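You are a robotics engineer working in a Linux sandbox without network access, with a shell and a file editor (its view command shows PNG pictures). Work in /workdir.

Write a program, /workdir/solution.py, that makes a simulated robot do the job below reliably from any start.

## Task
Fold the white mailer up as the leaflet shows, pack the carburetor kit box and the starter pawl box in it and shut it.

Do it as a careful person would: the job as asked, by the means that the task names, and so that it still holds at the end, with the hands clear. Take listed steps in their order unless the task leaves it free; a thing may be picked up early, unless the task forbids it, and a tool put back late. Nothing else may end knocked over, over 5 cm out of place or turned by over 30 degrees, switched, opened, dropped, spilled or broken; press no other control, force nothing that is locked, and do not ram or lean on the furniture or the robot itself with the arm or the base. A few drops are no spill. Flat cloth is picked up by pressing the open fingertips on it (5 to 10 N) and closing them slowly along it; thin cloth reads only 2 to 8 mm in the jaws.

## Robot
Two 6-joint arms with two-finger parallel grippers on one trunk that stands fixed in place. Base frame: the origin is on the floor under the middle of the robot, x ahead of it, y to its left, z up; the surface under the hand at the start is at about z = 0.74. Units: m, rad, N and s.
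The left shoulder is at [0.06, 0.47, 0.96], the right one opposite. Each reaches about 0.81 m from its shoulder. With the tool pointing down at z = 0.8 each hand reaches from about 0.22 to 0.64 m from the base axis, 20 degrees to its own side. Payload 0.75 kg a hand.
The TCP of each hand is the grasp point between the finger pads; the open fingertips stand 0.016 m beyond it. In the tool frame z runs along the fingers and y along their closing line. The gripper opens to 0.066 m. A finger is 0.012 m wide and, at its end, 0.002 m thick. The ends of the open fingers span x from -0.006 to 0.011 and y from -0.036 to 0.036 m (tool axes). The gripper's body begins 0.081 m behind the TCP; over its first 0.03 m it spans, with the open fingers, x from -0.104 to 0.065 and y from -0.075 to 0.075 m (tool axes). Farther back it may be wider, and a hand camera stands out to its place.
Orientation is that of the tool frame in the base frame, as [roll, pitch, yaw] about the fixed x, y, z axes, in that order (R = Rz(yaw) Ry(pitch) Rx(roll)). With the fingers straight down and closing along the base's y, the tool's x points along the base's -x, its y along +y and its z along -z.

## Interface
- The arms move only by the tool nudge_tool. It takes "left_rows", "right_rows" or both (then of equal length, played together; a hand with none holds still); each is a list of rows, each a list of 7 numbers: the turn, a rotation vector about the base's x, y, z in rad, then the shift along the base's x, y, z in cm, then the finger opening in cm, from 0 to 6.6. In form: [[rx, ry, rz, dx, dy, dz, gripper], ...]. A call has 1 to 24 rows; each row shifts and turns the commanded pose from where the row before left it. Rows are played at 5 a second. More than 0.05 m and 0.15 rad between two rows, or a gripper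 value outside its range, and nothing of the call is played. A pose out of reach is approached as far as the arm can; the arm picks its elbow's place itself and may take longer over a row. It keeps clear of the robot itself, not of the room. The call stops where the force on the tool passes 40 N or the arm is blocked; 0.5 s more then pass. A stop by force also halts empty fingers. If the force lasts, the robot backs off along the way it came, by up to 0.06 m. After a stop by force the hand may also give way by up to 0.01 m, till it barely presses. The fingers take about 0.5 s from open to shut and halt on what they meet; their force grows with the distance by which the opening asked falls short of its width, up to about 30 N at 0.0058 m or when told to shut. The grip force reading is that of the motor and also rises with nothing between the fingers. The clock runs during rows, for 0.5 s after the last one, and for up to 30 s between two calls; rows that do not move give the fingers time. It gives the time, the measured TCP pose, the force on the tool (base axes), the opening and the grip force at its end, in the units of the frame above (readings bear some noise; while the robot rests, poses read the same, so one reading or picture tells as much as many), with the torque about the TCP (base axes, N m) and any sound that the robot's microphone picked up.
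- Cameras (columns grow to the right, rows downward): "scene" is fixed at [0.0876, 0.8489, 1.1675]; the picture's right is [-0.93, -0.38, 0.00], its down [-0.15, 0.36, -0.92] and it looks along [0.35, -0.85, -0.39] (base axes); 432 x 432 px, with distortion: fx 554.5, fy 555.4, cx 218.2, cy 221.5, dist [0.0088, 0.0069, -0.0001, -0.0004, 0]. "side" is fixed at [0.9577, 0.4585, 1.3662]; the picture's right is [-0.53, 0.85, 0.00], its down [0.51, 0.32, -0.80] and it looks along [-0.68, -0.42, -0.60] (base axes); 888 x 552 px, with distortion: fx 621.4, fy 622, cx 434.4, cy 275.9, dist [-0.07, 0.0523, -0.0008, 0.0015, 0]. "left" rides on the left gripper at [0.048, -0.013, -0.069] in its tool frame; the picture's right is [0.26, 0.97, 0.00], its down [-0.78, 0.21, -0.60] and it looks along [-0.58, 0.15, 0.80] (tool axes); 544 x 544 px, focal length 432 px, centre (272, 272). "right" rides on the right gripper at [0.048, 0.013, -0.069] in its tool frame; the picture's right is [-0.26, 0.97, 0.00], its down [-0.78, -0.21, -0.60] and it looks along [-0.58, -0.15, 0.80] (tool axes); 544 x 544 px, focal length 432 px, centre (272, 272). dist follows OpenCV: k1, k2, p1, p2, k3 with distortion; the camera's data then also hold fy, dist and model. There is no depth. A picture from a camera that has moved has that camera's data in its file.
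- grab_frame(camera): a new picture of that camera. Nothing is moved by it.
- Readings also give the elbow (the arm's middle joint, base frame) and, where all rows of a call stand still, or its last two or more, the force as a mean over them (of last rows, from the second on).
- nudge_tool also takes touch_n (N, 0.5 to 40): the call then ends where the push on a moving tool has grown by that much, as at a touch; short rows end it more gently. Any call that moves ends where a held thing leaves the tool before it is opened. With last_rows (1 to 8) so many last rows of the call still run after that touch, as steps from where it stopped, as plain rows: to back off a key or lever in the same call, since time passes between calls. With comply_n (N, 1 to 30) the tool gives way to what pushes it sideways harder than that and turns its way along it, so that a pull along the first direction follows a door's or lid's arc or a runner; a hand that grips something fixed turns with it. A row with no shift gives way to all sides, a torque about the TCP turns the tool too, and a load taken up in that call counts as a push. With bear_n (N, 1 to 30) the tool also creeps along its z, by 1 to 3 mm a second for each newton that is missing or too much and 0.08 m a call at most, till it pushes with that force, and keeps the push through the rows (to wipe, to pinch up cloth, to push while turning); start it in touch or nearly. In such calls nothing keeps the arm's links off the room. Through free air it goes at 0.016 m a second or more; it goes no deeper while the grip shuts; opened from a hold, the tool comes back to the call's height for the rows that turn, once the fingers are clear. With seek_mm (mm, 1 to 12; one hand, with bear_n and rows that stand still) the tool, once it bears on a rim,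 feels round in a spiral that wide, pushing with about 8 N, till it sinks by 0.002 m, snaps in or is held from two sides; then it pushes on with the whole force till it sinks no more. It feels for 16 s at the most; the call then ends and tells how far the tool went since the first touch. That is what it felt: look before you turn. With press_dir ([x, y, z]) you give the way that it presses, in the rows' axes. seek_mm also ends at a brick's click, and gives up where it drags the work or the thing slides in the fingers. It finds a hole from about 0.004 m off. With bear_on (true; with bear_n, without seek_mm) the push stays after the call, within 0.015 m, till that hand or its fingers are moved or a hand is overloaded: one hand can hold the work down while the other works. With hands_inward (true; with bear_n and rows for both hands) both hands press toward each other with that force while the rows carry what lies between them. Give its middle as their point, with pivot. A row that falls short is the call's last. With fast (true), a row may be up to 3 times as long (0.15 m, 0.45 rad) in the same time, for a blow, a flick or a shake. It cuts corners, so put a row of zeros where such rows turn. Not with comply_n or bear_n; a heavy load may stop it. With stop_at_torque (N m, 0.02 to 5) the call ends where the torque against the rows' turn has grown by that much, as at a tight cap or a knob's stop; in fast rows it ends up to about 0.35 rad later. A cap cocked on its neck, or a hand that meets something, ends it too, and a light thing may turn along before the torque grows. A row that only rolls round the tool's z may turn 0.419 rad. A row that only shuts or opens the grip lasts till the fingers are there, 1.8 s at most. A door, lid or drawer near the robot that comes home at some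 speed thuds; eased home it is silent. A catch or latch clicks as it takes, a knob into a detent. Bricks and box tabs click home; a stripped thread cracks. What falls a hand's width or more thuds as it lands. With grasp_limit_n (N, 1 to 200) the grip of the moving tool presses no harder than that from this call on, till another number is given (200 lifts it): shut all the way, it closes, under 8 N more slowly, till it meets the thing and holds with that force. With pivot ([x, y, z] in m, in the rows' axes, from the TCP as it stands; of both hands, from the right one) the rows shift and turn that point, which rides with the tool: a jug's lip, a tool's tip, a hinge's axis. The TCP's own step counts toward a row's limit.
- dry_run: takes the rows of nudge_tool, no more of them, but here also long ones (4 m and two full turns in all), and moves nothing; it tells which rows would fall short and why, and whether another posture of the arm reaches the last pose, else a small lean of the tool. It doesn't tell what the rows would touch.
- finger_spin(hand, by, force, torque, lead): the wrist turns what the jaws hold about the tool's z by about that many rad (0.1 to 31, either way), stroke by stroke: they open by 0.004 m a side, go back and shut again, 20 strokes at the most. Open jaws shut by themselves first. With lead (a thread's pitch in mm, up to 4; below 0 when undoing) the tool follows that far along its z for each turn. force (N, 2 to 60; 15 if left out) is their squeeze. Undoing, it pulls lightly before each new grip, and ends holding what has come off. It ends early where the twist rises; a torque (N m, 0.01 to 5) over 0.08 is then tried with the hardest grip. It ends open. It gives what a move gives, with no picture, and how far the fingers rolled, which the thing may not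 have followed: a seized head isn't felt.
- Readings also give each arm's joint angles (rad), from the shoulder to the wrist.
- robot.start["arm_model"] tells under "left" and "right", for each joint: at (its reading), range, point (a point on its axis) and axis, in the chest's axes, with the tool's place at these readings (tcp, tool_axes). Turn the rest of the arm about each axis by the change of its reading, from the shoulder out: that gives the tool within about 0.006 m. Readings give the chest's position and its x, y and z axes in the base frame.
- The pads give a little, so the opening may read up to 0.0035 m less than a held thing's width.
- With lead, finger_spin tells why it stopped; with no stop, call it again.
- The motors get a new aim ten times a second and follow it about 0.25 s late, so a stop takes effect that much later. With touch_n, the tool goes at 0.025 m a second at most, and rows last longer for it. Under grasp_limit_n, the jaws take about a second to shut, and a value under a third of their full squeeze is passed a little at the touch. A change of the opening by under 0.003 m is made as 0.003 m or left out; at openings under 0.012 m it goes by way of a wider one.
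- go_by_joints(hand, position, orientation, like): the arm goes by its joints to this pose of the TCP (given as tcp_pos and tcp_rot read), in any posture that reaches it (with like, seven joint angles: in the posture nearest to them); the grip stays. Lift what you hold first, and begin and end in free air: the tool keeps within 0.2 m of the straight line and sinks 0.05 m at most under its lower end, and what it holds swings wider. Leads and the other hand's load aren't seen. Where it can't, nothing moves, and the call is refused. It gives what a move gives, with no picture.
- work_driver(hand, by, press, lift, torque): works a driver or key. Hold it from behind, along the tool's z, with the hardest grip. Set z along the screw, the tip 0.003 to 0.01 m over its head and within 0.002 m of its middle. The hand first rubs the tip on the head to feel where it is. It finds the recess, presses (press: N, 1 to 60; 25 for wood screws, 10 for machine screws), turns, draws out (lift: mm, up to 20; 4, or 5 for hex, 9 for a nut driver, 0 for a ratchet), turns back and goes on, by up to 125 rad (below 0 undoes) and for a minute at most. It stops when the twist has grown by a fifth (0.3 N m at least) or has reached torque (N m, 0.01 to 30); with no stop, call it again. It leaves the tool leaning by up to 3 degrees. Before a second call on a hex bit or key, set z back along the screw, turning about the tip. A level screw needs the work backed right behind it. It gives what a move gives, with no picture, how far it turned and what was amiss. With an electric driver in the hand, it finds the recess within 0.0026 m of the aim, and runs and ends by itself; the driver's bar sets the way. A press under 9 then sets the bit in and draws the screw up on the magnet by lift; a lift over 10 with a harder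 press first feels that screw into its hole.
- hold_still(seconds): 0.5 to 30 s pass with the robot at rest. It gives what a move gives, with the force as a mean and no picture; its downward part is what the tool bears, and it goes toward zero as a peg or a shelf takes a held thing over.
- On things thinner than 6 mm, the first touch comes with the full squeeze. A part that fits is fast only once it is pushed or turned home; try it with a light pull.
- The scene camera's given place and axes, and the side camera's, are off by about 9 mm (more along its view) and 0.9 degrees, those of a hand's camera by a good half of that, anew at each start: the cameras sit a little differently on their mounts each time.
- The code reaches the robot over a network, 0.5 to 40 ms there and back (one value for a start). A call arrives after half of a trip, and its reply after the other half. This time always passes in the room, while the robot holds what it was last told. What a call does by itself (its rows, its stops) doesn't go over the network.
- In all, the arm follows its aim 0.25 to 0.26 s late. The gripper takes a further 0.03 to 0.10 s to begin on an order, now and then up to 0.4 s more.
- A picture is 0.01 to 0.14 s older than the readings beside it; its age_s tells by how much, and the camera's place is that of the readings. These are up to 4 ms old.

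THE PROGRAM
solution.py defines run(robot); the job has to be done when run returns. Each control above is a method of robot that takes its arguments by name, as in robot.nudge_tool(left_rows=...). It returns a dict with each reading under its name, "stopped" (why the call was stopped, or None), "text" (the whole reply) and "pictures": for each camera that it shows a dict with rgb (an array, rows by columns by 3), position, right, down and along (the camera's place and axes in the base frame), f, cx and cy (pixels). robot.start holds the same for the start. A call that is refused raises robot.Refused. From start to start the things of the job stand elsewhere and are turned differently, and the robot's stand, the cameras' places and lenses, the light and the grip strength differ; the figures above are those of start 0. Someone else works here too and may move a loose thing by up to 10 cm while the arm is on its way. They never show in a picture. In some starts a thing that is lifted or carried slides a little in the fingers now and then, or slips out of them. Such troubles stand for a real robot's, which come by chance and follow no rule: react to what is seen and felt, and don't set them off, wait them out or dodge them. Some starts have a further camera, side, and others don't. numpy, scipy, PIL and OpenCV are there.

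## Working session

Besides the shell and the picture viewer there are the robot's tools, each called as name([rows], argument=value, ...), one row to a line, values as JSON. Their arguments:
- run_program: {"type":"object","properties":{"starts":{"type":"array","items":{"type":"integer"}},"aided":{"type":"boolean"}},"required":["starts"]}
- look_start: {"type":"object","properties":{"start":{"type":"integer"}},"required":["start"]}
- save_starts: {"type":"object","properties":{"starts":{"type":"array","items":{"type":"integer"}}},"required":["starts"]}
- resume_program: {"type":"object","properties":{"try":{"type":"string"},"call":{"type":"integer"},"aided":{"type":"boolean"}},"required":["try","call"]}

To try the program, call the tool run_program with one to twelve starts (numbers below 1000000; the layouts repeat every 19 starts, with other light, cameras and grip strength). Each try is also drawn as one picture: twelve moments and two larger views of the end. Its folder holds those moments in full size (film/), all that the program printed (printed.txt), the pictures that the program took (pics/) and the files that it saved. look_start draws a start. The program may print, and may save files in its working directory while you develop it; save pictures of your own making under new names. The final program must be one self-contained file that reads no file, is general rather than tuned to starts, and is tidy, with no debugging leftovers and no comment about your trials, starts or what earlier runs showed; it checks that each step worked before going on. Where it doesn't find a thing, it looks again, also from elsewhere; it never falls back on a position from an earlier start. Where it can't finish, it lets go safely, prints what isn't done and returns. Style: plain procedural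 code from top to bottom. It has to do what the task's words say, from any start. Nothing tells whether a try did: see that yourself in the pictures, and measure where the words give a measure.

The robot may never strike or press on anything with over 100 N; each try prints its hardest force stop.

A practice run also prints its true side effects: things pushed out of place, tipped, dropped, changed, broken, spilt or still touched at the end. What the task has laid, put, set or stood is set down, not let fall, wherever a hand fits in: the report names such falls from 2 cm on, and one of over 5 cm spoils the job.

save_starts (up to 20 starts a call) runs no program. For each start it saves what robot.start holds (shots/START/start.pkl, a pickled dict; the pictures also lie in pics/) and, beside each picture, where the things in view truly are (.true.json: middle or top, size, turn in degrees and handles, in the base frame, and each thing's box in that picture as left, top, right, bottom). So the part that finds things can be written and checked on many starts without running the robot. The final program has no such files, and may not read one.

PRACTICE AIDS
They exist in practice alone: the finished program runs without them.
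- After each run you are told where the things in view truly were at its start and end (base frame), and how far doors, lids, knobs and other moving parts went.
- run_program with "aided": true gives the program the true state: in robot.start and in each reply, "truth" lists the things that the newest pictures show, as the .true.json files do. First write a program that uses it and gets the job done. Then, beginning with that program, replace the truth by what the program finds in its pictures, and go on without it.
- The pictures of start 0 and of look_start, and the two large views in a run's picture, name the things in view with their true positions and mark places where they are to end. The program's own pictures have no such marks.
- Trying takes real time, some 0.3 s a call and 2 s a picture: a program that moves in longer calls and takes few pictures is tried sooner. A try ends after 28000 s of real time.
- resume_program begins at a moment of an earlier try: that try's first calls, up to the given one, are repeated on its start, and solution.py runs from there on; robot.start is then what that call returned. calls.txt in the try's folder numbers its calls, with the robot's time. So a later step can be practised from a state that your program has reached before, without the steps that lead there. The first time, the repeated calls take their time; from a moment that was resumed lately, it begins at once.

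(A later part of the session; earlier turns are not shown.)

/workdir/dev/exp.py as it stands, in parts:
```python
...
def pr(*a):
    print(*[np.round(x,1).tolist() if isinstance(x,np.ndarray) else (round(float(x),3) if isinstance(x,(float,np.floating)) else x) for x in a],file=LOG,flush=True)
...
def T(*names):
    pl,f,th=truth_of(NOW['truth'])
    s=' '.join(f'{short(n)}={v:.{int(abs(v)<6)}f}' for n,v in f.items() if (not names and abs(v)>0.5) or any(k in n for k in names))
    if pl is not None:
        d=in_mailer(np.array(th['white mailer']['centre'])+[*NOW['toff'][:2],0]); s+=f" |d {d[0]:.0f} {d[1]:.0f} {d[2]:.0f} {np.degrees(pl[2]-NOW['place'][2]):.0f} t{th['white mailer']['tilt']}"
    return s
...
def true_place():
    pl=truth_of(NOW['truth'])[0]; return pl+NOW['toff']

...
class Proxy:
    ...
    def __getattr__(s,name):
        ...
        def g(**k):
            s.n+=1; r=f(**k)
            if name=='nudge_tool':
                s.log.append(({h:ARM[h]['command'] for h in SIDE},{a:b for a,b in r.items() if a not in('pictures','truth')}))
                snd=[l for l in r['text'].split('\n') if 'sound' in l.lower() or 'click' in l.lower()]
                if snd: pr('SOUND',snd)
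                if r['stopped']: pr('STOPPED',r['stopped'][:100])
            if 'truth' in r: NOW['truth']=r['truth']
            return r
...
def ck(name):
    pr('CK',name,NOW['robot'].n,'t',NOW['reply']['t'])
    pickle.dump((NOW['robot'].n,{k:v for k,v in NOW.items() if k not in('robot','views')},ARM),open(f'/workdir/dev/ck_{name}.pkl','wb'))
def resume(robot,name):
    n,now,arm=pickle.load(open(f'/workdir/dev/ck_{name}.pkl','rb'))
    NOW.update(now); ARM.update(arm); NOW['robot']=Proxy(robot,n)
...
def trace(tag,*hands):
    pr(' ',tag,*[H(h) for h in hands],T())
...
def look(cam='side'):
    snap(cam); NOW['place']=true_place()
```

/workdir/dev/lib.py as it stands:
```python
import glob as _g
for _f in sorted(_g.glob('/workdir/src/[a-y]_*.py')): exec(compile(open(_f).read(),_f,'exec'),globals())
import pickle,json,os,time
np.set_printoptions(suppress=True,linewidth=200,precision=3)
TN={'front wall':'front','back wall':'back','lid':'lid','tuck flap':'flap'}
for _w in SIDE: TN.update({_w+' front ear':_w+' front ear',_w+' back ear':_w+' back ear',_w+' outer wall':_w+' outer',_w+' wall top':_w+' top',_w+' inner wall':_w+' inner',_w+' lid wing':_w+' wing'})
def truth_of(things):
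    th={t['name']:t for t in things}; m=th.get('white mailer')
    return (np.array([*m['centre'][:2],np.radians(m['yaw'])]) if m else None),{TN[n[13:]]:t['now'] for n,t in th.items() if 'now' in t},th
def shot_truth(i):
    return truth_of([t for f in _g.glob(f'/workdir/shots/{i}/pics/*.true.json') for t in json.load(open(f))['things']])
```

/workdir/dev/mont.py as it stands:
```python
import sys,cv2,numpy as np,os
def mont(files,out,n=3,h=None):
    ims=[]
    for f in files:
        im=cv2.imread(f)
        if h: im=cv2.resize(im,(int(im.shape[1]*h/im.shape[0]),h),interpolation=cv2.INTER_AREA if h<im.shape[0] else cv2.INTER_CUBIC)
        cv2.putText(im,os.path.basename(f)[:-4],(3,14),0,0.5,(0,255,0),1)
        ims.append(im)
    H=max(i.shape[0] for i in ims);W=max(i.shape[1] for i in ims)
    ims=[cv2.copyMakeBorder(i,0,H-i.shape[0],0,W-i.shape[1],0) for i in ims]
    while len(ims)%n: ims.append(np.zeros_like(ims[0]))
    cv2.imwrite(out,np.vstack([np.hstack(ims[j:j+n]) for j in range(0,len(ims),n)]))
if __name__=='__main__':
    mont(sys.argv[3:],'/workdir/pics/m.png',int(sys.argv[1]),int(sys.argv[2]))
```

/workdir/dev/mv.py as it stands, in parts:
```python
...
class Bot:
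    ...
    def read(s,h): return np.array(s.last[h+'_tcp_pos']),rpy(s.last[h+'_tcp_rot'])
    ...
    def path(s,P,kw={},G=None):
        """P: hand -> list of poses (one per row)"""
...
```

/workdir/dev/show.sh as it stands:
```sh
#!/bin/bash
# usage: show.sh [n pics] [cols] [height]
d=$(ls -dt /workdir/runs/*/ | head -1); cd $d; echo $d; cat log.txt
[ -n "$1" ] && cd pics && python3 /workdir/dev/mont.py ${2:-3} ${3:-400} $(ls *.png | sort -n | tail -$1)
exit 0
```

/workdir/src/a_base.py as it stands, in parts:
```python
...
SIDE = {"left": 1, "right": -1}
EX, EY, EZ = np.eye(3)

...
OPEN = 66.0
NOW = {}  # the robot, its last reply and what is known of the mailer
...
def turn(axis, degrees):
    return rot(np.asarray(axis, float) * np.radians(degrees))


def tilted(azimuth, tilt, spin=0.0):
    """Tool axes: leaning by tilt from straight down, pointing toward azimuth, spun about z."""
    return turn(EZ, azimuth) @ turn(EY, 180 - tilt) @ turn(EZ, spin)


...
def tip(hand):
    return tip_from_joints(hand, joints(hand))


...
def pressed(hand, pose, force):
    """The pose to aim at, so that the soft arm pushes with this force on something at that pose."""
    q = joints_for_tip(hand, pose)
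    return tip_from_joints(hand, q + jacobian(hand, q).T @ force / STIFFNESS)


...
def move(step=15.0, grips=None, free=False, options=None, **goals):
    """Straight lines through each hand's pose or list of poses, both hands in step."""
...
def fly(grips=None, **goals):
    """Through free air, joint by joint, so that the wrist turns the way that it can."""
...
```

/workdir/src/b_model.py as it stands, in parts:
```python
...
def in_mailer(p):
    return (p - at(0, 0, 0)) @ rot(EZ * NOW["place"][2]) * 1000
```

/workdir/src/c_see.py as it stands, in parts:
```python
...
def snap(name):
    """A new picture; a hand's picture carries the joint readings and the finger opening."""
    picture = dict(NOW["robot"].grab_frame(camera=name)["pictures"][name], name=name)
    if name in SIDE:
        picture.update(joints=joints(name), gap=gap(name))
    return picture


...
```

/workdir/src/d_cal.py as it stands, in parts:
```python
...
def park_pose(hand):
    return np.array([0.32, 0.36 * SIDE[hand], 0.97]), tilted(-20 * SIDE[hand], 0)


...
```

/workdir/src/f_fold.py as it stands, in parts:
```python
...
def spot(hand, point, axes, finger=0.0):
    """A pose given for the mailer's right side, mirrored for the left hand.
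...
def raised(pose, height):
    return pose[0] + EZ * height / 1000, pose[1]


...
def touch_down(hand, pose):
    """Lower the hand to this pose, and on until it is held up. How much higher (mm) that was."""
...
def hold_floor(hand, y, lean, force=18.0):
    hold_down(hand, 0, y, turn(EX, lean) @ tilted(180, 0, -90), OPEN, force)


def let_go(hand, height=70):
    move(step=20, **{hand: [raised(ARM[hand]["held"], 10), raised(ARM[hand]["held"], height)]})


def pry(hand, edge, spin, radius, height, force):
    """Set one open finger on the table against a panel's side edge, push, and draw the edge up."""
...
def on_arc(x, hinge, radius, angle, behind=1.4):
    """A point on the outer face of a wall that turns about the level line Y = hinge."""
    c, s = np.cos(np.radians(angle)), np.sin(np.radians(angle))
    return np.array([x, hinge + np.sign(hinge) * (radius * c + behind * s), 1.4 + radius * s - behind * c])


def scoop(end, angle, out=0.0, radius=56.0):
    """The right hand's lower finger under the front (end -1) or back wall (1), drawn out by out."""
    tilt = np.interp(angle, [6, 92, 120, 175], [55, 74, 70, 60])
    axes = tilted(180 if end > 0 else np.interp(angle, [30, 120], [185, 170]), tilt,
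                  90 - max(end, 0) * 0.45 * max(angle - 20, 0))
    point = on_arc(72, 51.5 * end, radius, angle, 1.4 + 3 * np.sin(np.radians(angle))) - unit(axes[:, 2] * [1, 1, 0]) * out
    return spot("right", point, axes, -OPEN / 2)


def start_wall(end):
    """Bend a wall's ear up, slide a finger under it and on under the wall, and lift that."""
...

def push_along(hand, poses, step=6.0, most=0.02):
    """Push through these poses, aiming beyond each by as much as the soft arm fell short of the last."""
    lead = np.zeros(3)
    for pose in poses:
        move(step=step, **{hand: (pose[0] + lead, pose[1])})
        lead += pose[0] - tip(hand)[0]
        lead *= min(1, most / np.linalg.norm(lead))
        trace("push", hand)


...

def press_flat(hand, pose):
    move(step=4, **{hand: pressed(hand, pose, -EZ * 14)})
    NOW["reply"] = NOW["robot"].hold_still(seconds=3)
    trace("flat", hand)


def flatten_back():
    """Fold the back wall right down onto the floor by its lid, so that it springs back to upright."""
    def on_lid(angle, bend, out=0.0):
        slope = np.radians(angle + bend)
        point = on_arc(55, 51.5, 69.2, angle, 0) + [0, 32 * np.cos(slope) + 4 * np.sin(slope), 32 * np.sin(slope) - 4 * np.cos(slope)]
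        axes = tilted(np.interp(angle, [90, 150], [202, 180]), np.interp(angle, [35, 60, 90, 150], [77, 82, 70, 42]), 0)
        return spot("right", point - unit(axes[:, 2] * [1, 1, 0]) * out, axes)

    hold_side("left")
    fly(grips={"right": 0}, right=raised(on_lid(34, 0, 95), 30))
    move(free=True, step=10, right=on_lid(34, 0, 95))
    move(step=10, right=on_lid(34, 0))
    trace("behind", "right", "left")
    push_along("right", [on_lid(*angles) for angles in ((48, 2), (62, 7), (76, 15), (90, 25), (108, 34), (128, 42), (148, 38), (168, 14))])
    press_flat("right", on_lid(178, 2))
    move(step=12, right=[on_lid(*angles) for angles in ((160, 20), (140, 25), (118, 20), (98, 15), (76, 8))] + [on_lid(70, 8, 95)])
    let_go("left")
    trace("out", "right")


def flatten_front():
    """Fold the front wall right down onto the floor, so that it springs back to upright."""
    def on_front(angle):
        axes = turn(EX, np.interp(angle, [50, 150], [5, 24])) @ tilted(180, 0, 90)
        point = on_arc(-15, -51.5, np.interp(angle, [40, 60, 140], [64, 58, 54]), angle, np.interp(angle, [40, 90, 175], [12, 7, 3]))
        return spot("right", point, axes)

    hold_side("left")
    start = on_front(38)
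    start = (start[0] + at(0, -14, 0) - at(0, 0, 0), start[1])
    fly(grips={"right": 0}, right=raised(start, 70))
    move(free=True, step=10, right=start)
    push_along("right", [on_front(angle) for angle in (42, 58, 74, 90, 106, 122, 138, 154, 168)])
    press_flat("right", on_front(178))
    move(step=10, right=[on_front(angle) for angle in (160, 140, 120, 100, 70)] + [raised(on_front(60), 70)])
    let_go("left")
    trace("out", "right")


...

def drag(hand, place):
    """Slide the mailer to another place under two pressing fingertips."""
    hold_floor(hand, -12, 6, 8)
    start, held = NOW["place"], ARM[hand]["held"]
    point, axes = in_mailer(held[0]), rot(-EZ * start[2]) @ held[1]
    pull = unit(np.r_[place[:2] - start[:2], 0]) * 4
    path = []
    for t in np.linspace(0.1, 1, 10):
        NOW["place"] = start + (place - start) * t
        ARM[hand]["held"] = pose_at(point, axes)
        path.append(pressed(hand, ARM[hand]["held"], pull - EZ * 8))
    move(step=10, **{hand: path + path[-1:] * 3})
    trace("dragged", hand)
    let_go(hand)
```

```bash
cd /workdir; dev/show.sh 3 3 400
```

```text
/workdir/runs/029_start15/
  behind r:(120,174,128.8) e(0,0,0) F[5,-25,9] l:(-144,0,6.4) e(17,11,22) F[7,6,18] RBE=18 back=37 |d 3 2 2 0 t0
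  push r:(93,153,116.9) e(0,0,0) F[2,-5,6] RBE=18 back=37 |d 3 2 2 0 t0
  push r:(40,87,76.8) e(-3,-2,-1) F[0,1,2] back=29 RBE=18 lid=-0.8 RW=-1.1 |d 3 2 2 0 t0
  push r:(55,72,102.4) e(-4,-2,1) F[-4,10,-5] RBE=18 RW=-1.1 back=30 lid=-0.9 |d 3 2 2 0 t0
  push r:(55,41,100.5) e(-4,-2,-0) F[-4,9,-4] RBE=18 back=30 RW=-1.1 lid=-0.9 |d 3 2 2 0 t0
  push r:(55,7,89.4) e(-4,-3,-1) F[-3,7,-4] RBE=18 back=30 RW=-1.1 |d 3 2 2 0 t0
  push r:(55,-21,65.1) e(-4,-2,-1) F[-2,5,-5] RBE=18 back=30 |d 3 2 2 0 t0
  push r:(54,-39,39.0) e(-5,-1,-1) F[-2,4,-5] RBE=18 back=30 |d 3 2 2 0 t0
  push r:(55,-48,17.1) e(-4,-1,-3) F[1,2,2] RBE=18 back=30 |d 3 2 2 0 t0
  flat r:(56,-51,6.8) e(-9,6,16) F[9,-3,24] RBE=18 back=30 |d 3 2 2 0 t0
  out r:(140,120,96.0) e(-3,-2,-1) F[2,-10,3] RW=-1.1 RBE=18 lid=-0.9 |d 1 -1 2 0 t0
RW=-1.1 RBE=18 lid=-0.9 |d 0 0 2 0 t0
CK s3 61 t 114.8
```

```bash
cd /workdir; python3 - <<'EOF'
s=open('src/f_fold.py').read()
a=s.index('def drag')
s=s[:a]+'''def drag(place):
    """Slide the mailer to another place under the pressing fingertips of both hands."""
    start = NOW["place"]
    across = turn(EZ, np.degrees(start[2] - place[2]) / 2) @ EY
    axes = {hand: tilted(65 * side, 0) for hand, side in SIDE.items()}
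    poses = {hand: (at(0, 0, 4) + across * 0.1 * side, axes[hand]) for hand, side in SIDE.items()}
    fly(grips={hand: 0 for hand in SIDE}, **{hand: raised(poses[hand], 70) for hand in SIDE})
    points = {}
    for hand in SIDE:
        touch_down(hand, poses[hand])
        points[hand] = in_mailer(tip(hand)[0])
    lead = {hand: np.zeros(3) for hand in SIDE}
    for t in (0, 0.4, 0.8, 1, 1):
        NOW["place"] = start + (place - start) * t
        move(step=8, **{hand: pressed(hand, (at(*points[hand]) + lead[hand], axes[hand]), -EZ * 9) for hand in SIDE})
        for hand in SIDE:
            lead[hand] = np.clip(lead[hand] + (at(*points[hand]) - tip(hand)[0]) * [1, 1, 0] * (t > 0), -0.02, 0.02)
        trace("drag", *SIDE)
    move(step=20, **{hand: [raised((at(*points[hand]), axes[hand]), height) for height in (10, 70)] for hand in SIDE})
'''
s=s.replace('''def scoop(end, angle, out=0.0, radius=56.0):''','''def scoop(hand, end, angle, out=0.0):''')
a=s.index('def scoop'); b=s.index('def push_along')
s=s[:a]+'''def start_wall(hand, end):
    """Bend an ear of the front (end -1) or back wall (1) up, slide a finger on under the wall, and lift that."""
    def under(angle, out=0.0):
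        axes = tilted(180, np.interp(angle, [6, 92], [55, 74]), 90 - max(end, 0) * 0.45 * max(angle - 20, 0))
        point = on_arc(72 + out, 51.5 * end, 56, angle, 1.4 + 3 * np.sin(np.radians(angle)))
        return spot(hand, point, axes, -OPEN / 2)

    hold_floor(OTHER[hand], *((-12, 6) if end > 0 else (5, 18)))
    pry(hand, (131.5, 72 * end), 90 * end, 46.5, 33, 6.5)
    fly(**{hand: raised(under(3, 75), 45)})
    move(free=True, step=10, **{hand: under(3, 75)})
    move(step=6, **{hand: [under(3, 12), under(6)]})
    trace("under", hand)
    move(step=6, **{hand: [under(angle) for angle in (18, 30, 45, 60, 75, 90, 100)]})
    NOW["reply"] = NOW["robot"].hold_still(seconds=3)
    trace("lift", hand)
    move(step=10, **{hand: [under(70), under(46), under(44, 75), raised(under(44, 75), 40)]})
    let_go(OTHER[hand])
    trace("out", hand)


'''+s[b:]
s=s.replace("np.interp(angle, [90, 150], [202, 180])","np.interp(angle, [90, 150], [195, 180])")
open('src/f_fold.py','w').write(s)
s=open('src/a_base.py').read()
s=s.replace('''EX, EY, EZ =''','''OTHER = {"left": "right", "right": "left"}
EX, EY, EZ =''')
open('src/a_base.py','w').write(s)
s=open('dev/exp.py').read()
s=s.replace("""                if r['stopped']: pr(""","""                if any('out of reach' in k for k in r): pr('REACH',[k for k in r if 'out of reach' in k][0][:40])
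                if r['stopped']: pr(""")
s+='''
def F(n): return truth_of(NOW['truth'])[1].get(n,np.nan)
def away(): fly(**{h:park_pose(h) for h in SIDE})
'''
open('dev/exp.py','w').write(s)
EOF
cat > solution.py <<'EOF'
import sys
sys.path.insert(0,'/workdir/dev')
from exp import *
def run(robot):
    resume(robot,'s1')
    drag(np.array([0.37,0,np.radians(-105)])); look(); pr(NOW['place']*[1000,1000,57.3]); ck('s2')
    flatten_back(); look(); pr(T()); ck('s3')
    if not F('back')>70: return
    start_wall('left',-1); look(); pr(T()); ck('s4')
    flatten_front(); look(); pr(T()); ck('s5')
EOF
```

```text
(no output)
```

resume_program(try="028_start15", call=28, aided=true)

```text
start 15: the program ran to its end; ended at 137 s after 44 calls; force stops 0; side effects: none; picture: runs/030_start15/film.png
truly, at the start (base frame, m): white mailer middle [0.347, -0.027, 0.741], turned -86.0 degrees; carburetor kit box middle [0.329, 0.338, 0.749], turned 42.0 degrees; white mailer inside top [0.351, -0.026, 0.743], turned -86.0 degrees; starter pawl box middle [0.292, -0.367, 0.75], turned -39.0 degrees; white mailer right wall top middle [0.358, -0.187, 0.741], turned to -0.0 degrees (shut 90.0, open 0.0); white mailer right outer wall middle [0.356, -0.149, 0.741], turned to -0.0 degrees (shut 90.0, open 0.0); white mailer right inner wall middle [0.361, -0.224, 0.741], turned to -0.0 degrees (shut 90.0, open 0.0); white mailer right back ear middle [0.439, -0.128, 0.741], turned to 0.0 degrees (shut 90.0, open 0.0); white mailer right front ear middle [0.27, -0.14, 0.741], turned to -0.0 degrees (shut 90.0, open 0.0); white mailer right lid wing middle [0.523, -0.117, 0.741], turned to 0.0 degrees (shut 90.0, open 0.0); white mailer left wall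 top middle [0.335, 0.134, 0.741], turned to -0.0 degrees (shut 90.0, open 0.0); white mailer left inner wall middle [0.333, 0.171, 0.741], turned to -0.0 degrees (shut 90.0, open 0.0); white mailer left outer wall middle [0.338, 0.096, 0.741], turned to -0.0 degrees (shut 90.0, open 0.0); white mailer back wall middle [0.433, -0.02, 0.741], turned to -0.0 degrees (shut 90.0, open 0.0); white mailer left front ear middle [0.255, 0.075, 0.741], turned to -0.0 degrees (shut 90.0, open 0.0); white mailer front wall middle [0.261, -0.033, 0.741], turned to 0.0 degrees (shut 90.0, open 0.0)
truly, at the end (base frame, m): white mailer middle [0.372, -0.001, 0.741], turned -104.0 degrees; carburetor kit box middle [0.329, 0.338, 0.749], turned 42.0 degrees; white mailer inside top [0.376, -0.002, 0.743], turned -104.0 degrees; starter pawl box middle [0.292, -0.367, 0.75], turned -39.0 degrees; white mailer left lid wing middle [0.425, 0.091, 0.852], turned to 0.0 degrees (shut 90.0, open 0.0); white mailer left back ear middle [0.45, 0.09, 0.774], turned to -1.2 degrees (shut 90.0, open 0.0); white mailer left wall top middle [0.411, 0.155, 0.742], turned to 1.2 degrees (shut 90.0, open 0.0); white mailer left outer wall middle [0.402, 0.118, 0.741], turned to -0.0 degrees (shut 90.0, open 0.0); white mailer left inner wall middle [0.42, 0.19, 0.742], turned to 0.0 degrees (shut 90.0, open 0.0); white mailer right lid wing middle [0.375, -0.108, 0.852], turned to 1.5 degrees (shut 90.0, open 0.0); white mailer right back ear middle [0.398, -0.119, 0.774], turned to -2.6 degrees (shut 90.0, open 0.0); white mailer left front ear middle [0.316, 0.124, 0.742], turned to 1.4 degrees (shut 90.0, open 0.0); white mailer right wall top middle [0.333, -0.157, 0.742], turned to 1.2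 degrees (shut 90.0, open 0.0); white mailer right inner wall middle [0.324, -0.193, 0.743], turned to 1.3 degrees (shut 90.0, open 0.0); white mailer right outer wall middle [0.342, -0.121, 0.742], turned to 0.0 degrees (shut 90.0, open 0.0); white mailer lid middle [0.4, -0.008, 0.853], turned to 34.3 degrees (shut 90.0, open 0.0)
truly, parts that move: white mailer right wall top turns from 90 (shut) to 0 (open) degrees: -0 at the start, -0 to 1.3 on the way, 1.2 at the end; white mailer right outer wall turns from 90 (shut) to 0 (open) degrees: -0 at the start, -7.1 to -0 on the way, 0 at the end; white mailer right inner wall turns from 90 (shut) to 0 (open) degrees: -0 at the start, -0 to 1.3 on the way, 1.3 at the end; white mailer right back ear turns from 90 (shut) to 0 (open) degrees: 0 at the start, -2.6 to 30.2 on the way, -2.6 at the end; white mailer right front ear turns from 90 (shut) to 0 (open) degrees: -0 at the start, -0 to -0 on the way, 0 at the end; white mailer right lid wing turns from 90 (shut) to 0 (open) degrees: 0 at the start, 0 to 9 on the way, 1.5 at the end; white mailer left wall top turns from 90 (shut) to 0 (open) degrees: -0 at the start, -0 to 1.9 on the way, 1.2 at the end; white mailer left inner wall turns from 90 (shut) to 0 (open) degrees: -0 at the start, -0 to -0 on the way, 0 at the end
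```

```bash
cd /workdir; dev/show.sh 3 3 400
```

```text
/workdir/runs/030_start15/
  drag l:(-100,-8,2.8) e(7,4,9) F[0,0,11] r:(101,8,2.8) e(-5,5,9) F[-3,2,13] RBE=18 back=40 |d 1 1 1 0 t0
  drag l:(-91,-24,2.7) e(15,-12,10) F[-3,-10,14] r:(107,12,2.5) e(0,8,9) F[9,-3,14] RBE=18 back=40 |d 10 -6 1 5 t0
  drag l:(-97,-7,2.1) e(19,-7,10) F[-1,-10,13] r:(103,14,2.5) e(1,14,9) F[8,0,12] RBE=18 back=38 |d 6 0 1 4 t0
  drag l:(-101,-6,2.2) e(19,-4,10) F[1,-10,11] r:(100,10,2.7) e(-1,15,9) F[9,1,11] RBE=18 back=38 |d 3 -3 1 3 t0
  drag l:(-103,-6,2.3) e(16,-2,10) F[7,5,1] r:(99,3,3.1) e(-3,11,10) F[-6,5,1] RBE=18 back=37 |d 2 -5 1 1 t0
[364.8, 0.8, -104.2]
CK s2 47 t 83.4
  behind r:(55,138,56.0) e(0,1,1) F[4,-5,3] l:(-145,2,6.1) e(10,17,24) F[3,6,21] LO=2.2 RW=3.8 RBE=18 back=50 LFE=2.1 |d 2 1 5 0 t2
  push r:(55,122,75.4) e(0,1,1) F[-4,7,-6] LO=2.5 RW=4.2 lid=0.7 RBE=18 back=60 LFE=2.4 |d 2 1 6 0 t3
  push r:(56,102,91.5) e(1,3,1) F[-3,5,-6] LT=0.7 LO=2.5 RW=5.1 lid=1.7 LBE=-0.7 RBE=18 back=70 LFE=2.3 |d 2 1 6 0 t3
  push r:(56,73,101.7) e(1,5,2) F[-3,6,-6] LT=1.9 LO=2.7 RW=6 RBE=18 LBE=-1.8 lid=3.0 back=84 LFE=1.8 |d 2 1 10 0 t4
  push r:(55,44,99.8) e(2,7,1) F[-3,7,-5] LT=1.9 LO=3.0 RW=9 LBE=-2.9 RBE=18 lid=3.2 back=100 LFE=2.2 RO=-0.6 |d 2 1 9 0 t4
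  push r:(55,9,91.5) e(1,8,2) F[-3,7,-5] LT=1.6 LO=2.5 RW=5.5 LBE=-2.5 lid=3.2 RBE=15 back=121 LFE=2.4 RO=-7 |d 2 0 5 0 t3
  push r:(52,-17,70.8) e(-2,13,8) F[-3,4,-2] LT=1.6 RW=1.5 LBE=-2.6 lid=7 back=137 LFE=1.4 |d 2 0 2 0 t0
  push r:(48,-57,35.5) e(-9,-5,4) F[4,-2,6] LT=1.6 RW=1.5 LBE=-8 lid=56 flap=-1.1 LFE=1.4 |d 2 0 2 0 t0
  push r:(47,-56,28.1) e(-17,-12,14) F[4,-6,15] LT=1.6 RW=1.5 lid=60 LBE=-11 flap=-18 back=142 |d 2 0 1 0 t0
  flat r:(40,-66,22.3) e(-31,-13,34) F[5,-8,26] LT=1.6 lid=60 LBE=-14 RW=1.5 flap=-23 LFE=1.4 back=143 |d 2 0 1 0 t0
  out r:(147,113,96.7) e(0,2,-0) F[-1,1,2] LBE=-1.2 LT=1.2 RW=1.5 RBE=-2.6 LFE=1.4 RT=1.2 RI=1.3 lid=34 |d 0 -1 1 0 t0
LBE=-1.2 LT=1.2 RW=1.5 RBE=-2.6 LFE=1.4 RT=1.2 RI=1.3 lid=34 |d 0 0 1 0 t0
CK s3 72 t 137.1
```

```bash
cd /workdir; python3 - <<'EOF'
s=open('src/f_fold.py').read()
s=s.replace('''((48, 2), (62, 7), (76, 15), (90, 25), (108, 34), (128, 42), (148, 38), (168, 14))])
    press_flat("right", on_lid(178, 2))
    move(step=12, right=[on_lid(*angles) for angles in ((160, 20), (140, 25), (118, 20), (98, 15), (76, 8))] + [on_lid(70, 8, 95)])''',
'''((48, 2), (66, 3), (84, 4), (102, 5), (120, 6), (134, 8), (141, 10))])
    NOW["reply"] = NOW["robot"].hold_still(seconds=4)
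    trace("flat", "right")
    move(step=12, right=[on_lid(angle, 0) for angle in (130, 110, 90, 68)] + [on_lid(64, 0, 80)])''')
s=s.replace('''(42, 58, 74, 90, 106, 122, 138, 154, 168)])
    press_flat("right", on_front(178))
    move(step=10, right=[on_front(angle) for angle in (160, 140, 120, 100, 70)] + [raised(on_front(60), 70)])''',
'''(42, 58, 74, 90, 106, 122, 136, 144)])
    NOW["reply"] = NOW["robot"].hold_still(seconds=4)
    trace("flat", "right")
    move(step=10, right=[on_front(angle) for angle in (125, 100, 70)] + [raised(on_front(60), 70)])''')
a=s.index('def press_flat'); b=s.index('def flatten_back')
s=s[:a]+s[b:]
open('src/f_fold.py','w').write(s)
s=open('dev/exp.py').read()
s=s.replace('''    snap(cam); NOW['place']=true_place()''','''    snap('scene'); a=NOW['truth']; snap(cam); NOW['truth']=a+NOW['truth']; NOW['place']=true_place()''')
s=s.replace("abs(v)>0.5","abs(v)>3.5")
open('dev/exp.py','w').write(s)
EOF
cat > solution.py <<'EOF'
import sys
sys.path.insert(0,'/workdir/dev')
from exp import *
def run(robot):
    resume(robot,'s2')
    flatten_back(); look(); pr(T()); ck('s3')
    if F('back')<70: return
    start_wall('left',-1); look(); pr(T()); ck('s4')
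    flatten_front(); look(); pr(T()); ck('s5')
EOF
```

```text
(no output)
```

resume_program(try="030_start15", call=47, aided=true)

```text
start 15: the program ran to its end; ended at 227 s after 71 calls; force stops 4, the hardest at 51 N; side effects: parts mailer flap is still touched; parts mailer left dust is still touched; picture: runs/031_start15/film.png
truly, at the start (base frame, m): white mailer middle [0.347, -0.027, 0.741], turned -86.0 degrees; carburetor kit box middle [0.329, 0.338, 0.749], turned 42.0 degrees; white mailer inside top [0.351, -0.026, 0.743], turned -86.0 degrees; starter pawl box middle [0.292, -0.367, 0.75], turned -39.0 degrees; white mailer right wall top middle [0.358, -0.187, 0.741], turned to -0.0 degrees (shut 90.0, open 0.0); white mailer right outer wall middle [0.356, -0.149, 0.741], turned to -0.0 degrees (shut 90.0, open 0.0); white mailer right inner wall middle [0.361, -0.224, 0.741], turned to -0.0 degrees (shut 90.0, open 0.0); white mailer right back ear middle [0.439, -0.128, 0.741], turned to 0.0 degrees (shut 90.0, open 0.0); white mailer right front ear middle [0.27, -0.14, 0.741], turned to -0.0 degrees (shut 90.0, open 0.0); white mailer right lid wing middle [0.523, -0.117, 0.741], turned to 0.0 degrees (shut 90.0, open 0.0); white mailer left wall top middle [0.335, 0.134, 0.741], turned to -0.0 degrees (shut 90.0, open 0.0); white mailer left inner wall middle [0.333, 0.171, 0.741], turned to -0.0 degrees (shut 90.0, open 0.0); white mailer left outer wall middle [0.338, 0.096, 0.741], turned to -0.0 degrees (shut 90.0, open 0.0); white mailer back wall middle [0.433, -0.02, 0.741], turned to -0.0 degrees (shut 90.0, open 0.0); white mailer left front ear middle [0.255, 0.075, 0.741], turned to -0.0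 degrees (shut 90.0, open 0.0); white mailer front wall middle [0.261, -0.033, 0.741], turned to 0.0 degrees (shut 90.0, open 0.0)
truly, at the end (base frame, m): white mailer middle [0.282, 0.053, 0.743], turned -97.0 degrees; carburetor kit box middle [0.329, 0.338, 0.749], turned 42.0 degrees; white mailer inside top [0.286, 0.053, 0.745], turned -97.0 degrees; starter pawl box middle [0.292, -0.367, 0.75], turned -39.0 degrees; white mailer tuck flap middle [0.211, 0.061, 0.79], turned to -33.3 degrees (shut 90.0, open 0.0); white mailer left lid wing middle [0.296, 0.152, 0.81], turned to -26.6 degrees (shut 90.0, open 0.0); white mailer left back ear middle [0.334, 0.152, 0.778], turned to 31.7 degrees (shut 90.0, open 0.0); white mailer front wall middle [0.197, 0.063, 0.742], turned to 0.0 degrees (shut 90.0, open 0.0); white mailer lid middle [0.287, 0.052, 0.798], turned to 109.4 degrees (shut 90.0, open 0.0); white mailer left outer wall middle [0.296, 0.176, 0.744], turned to -0.0 degrees (shut 90.0, open 0.0); white mailer left wall top middle [0.3, 0.213, 0.745], turned to 1.0 degrees (shut 90.0, open 0.0); white mailer left inner wall middle [0.304, 0.25, 0.746], turned to 0.6 degrees (shut 90.0, open 0.0); white mailer left front ear middle [0.21, 0.17, 0.743], turned to 0.8 degrees (shut 90.0, open 0.0); white mailer back wall middle [0.334, 0.047, 0.779], turned to 87.7 degrees (shut 90.0, open 0.0); white mailer right front ear middle [0.186, -0.044, 0.74], turned to -0.9 degrees (shut 90.0, open 0.0); white mailer right lid wing middle [0.276, -0.049, 0.799], turned to -4.5 degrees (shut 90.0, open 0.0)
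truly, parts that move: white mailer right wall top turns from 90 (shut) to 0 (open) degrees: -0 at the start, -0 to 1.3 on the way, 1.2 at the end; white mailer right outer wall turns from 90 (shut) to 0 (open) degrees: -0 at the start, -5.2 to 2.9 on the way, 0.2 at the end; white mailer right inner wall turns from 90 (shut) to 0 (open) degrees: -0 at the start, -0 to 1.3 on the way, 1.3 at the end; white mailer right back ear turns from 90 (shut) to 0 (open) degrees: 0 at the start, -16.4 to 17.7 on the way, -2.7 at the end; white mailer right front ear turns from 90 (shut) to 0 (open) degrees: -0 at the start, -1.6 to 1 on the way, -0.9 at the end; white mailer right lid wing turns from 90 (shut) to 0 (open) degrees: 0 at the start, -16.6 to 8.9 on the way, -4.5 at the end; white mailer left wall top turns from 90 (shut) to 0 (open) degrees: -0 at the start, -0 to 12.8 on the way, 1 at the end; white mailer left inner wall turns from 90 (shut) to 0 (open) degrees: -0 at the start, -0 to 0.6 on the way, 0.6 at the end
```

```bash
cd /workdir; dev/show.sh 4 2 400
```

```text
/workdir/runs/031_start15/
  behind r:(55,139,56.2) e(-0,1,2) F[5,-5,4] l:(-144,2,6.0) e(11,17,24) F[3,6,21] RW=3.7 RBE=18 back=49 |d 2 1 5 0 t2
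  push r:(56,122,76.2) e(1,1,1) F[-5,7,-6] RW=4.3 RBE=18 back=60 |d 2 1 5 0 t2
  push r:(56,98,92.2) e(1,4,1) F[-4,7,-7] RW=5.1 RBE=18 back=72 |d 2 1 6 0 t3
  push r:(56,65,103.4) e(2,5,2) F[-2,5,-5] RW=5.6 lid=3.6 RBE=18 back=88 |d 2 1 6 0 t3
  push r:(55,33,99.7) e(2,7,1) F[-4,6,-5] RW=9 lid=4.0 RBE=18 back=106 |d 2 1 6 0 t3
  push r:(54,0,91.9) e(1,6,3) F[-3,4,-4] lid=4.0 RBE=10 back=124 RO=-5.2 |d 2 0 4 0 t2
  push r:(54,-15,76.6) e(-1,10,6) F[-3,4,0] lid=5.9 back=135 |d 2 0 3 0 t1
  push r:(53,-27,63.7) e(-3,11,5) F[1,2,8] LBE=-6 lid=17 RBE=-5.0 back=140 |d 2 0 2 0 t0
  flat r:(53,-33,60.8) e(-3,5,2) F[1,1,4] LBE=-14 lid=17 RBE=-16 back=143 |d 2 0 2 0 t0
  out r:(133,121,91.4) e(1,1,1) F[-3,4,-4] lid=6 |d 1 -1 2 0 t0
lid=6 |d 0 0 2 0 t0
CK s3 70 t 131.5
STOPPED stopped in row 2 (left hand): the force on the tool passed its limit at 51 N (the readings are from 
STOPPED stopped in row 6 (left hand): the force on the tool passed its limit at 45 N (the readings are from 
STOPPED stopped in row 8 (left hand): the force on the tool passed its limit at 40 N (the readings are from 
REACH left hand out of reach, approached as fa
  ('in', 15) l:(-96,-69,39.0) e(0,0,0) F[-5,-6,4] LW=-11 back=123 lid=9 |d -10 -131 7 -17 t3
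REACH left hand out of reach, approached as fa
  up l:(-96,-69,39.0) e(0,0,0) F[-6,-7,5] LW=-11 back=123 lid=9 |d -10 -131 7 -17 t3
STOPPED stopped in row 10 (left hand): the force on the tool passed its limit at 40 N (the readings are from
  under l:(-98,-79,42.7) e(0,0,0) F[0,3,0] STOP stopped in row 10 (left hand): the force on the tool passed  LBE=41 LW=-27 back=94 lid=3.7 |d -14 -141 1 -15 t0
  lift l:(-63,-52,81.0) e(0,-6,-8) F[-3,-10,3] LW=-16 LBE=68 lid=-10 back=89 |d -4 -131 5 -24 t2
  out l:(-137,-93,104.7) e(-4,1,-3) F[0,5,-5] LW=-16 LBE=41 back=90 |d -13 -138 3 -17 t4
LW=-16 LBE=41 back=90 |d 0 0 3 0 t4
CK s4 97 t 186.0
REACH right hand out of reach, approached as f
REACH right hand out of reach, approached as f
REACH right hand out of reach, approached as f
  push r:(-49,-24,95.2) e(0,0,0) F[-7,7,10] LT=13 LO=-12 lid=64 LW=-16 LBE=39 back=107 RW=-5.5 |d -1 1 17 0 t0
REACH right hand out of reach, approached as f
  push r:(-35,-73,95.4) e(0,0,0) F[-11,3,10] LT=12 LO=-10 LBE=38 lid=71 LW=-16 back=104 |d -0 2 19 1 t2
REACH right hand out of reach, approached as f
  push r:(-27,-94,97.2) e(0,0,0) F[-7,3,9] LT=10 flap=6 LO=-8 LBE=38 lid=70 LW=-16 back=103 |d 0 1 16 0 t2
REACH right hand out of reach, approached as f
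  push r:(-20,-99,97.4) e(0,0,0) F[-14,-5,8] LT=10 flap=8 LO=-8 LBE=38 LW=-16 lid=69 back=103 |d 0 1 15 0 t2
REACH right hand out of reach, approached as f
  push r:(-17,-97,98.2) e(0,0,0) F[7,4,6] LT=10 flap=8 LO=-8 LBE=37 LW=-16 lid=69 back=103 |d 0 1 15 0 t2
REACH right hand out of reach, approached as f
  push r:(-17,-97,98.0) e(0,0,0) F[-10,-7,9] LT=10 flap=8 LO=-8 LBE=37 LW=-16 lid=69 back=103 |d 0 1 15 0 t2
REACH right hand out of reach, approached as f
  push r:(-16,-95,98.0) e(0,0,0) F[-12,-8,8] LT=9 flap=8 LO=-7 LBE=37 LW=-16 lid=70 back=102 |d 0 1 14 0 t2
  push r:(-20,9,37.0) e(-5,3,12) F[6,-2,11] flap=-67 lid=140 back=54 LW=-18 LBE=32 RW=-9 |d 1 2 1 1 t0
  flat r:(-20,9,34.7) e(-6,3,10) F[-1,-4,7] flap=-67 lid=142 back=54 LW=-21 LBE=32 RW=-17 |d 1 2 1 1 t0
REACH right hand out of reach, approached as f
  out r:(-15,-43,55.8) e(8,-24,-6) F[7,3,2] flap=-33 LW=-27 LBE=32 lid=109 back=88 RW=-4.5 |d -30 30 3 24 t1
flap=-33 LW=-27 LBE=32 lid=109 back=88 RW=-4.5 |d 0 0 3 0 t1
CK s5 118 t 227.2
```

```bash
cd /workdir/runs/031_start15; ls film; sed -n 70,80p calls.txt; cd pics; ls *.png;  python3 /workdir/dev/mont.py 3 400 $(ls *.png | sort -n | sed -n 5,6p) ../film/0[5-7]*.png
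```

```text
00_57s.png
01_68s.png
02_78s.png
03_95s.png
04_109s.png
05_125s.png
06_139s.png
07_157s.png
08_176s.png
09_199s.png
10_223s.png
11_227s.png
70 131.5 s grab_frame
71 136.7 s nudge_tool
72 138.0 s nudge_tool
73 139.0 s nudge_tool
74 139.9 s nudge_tool
75 141.1 s nudge_tool
76 141.8 s nudge_tool
77 142.5 s nudge_tool
78 144.4 s nudge_tool
79 148.2 s nudge_tool
80 149.5 s nudge_tool
063_side.png
091_scene.png
092_side.png
124_scene.png
125_side.png
148_scene.png
149_side.png
```

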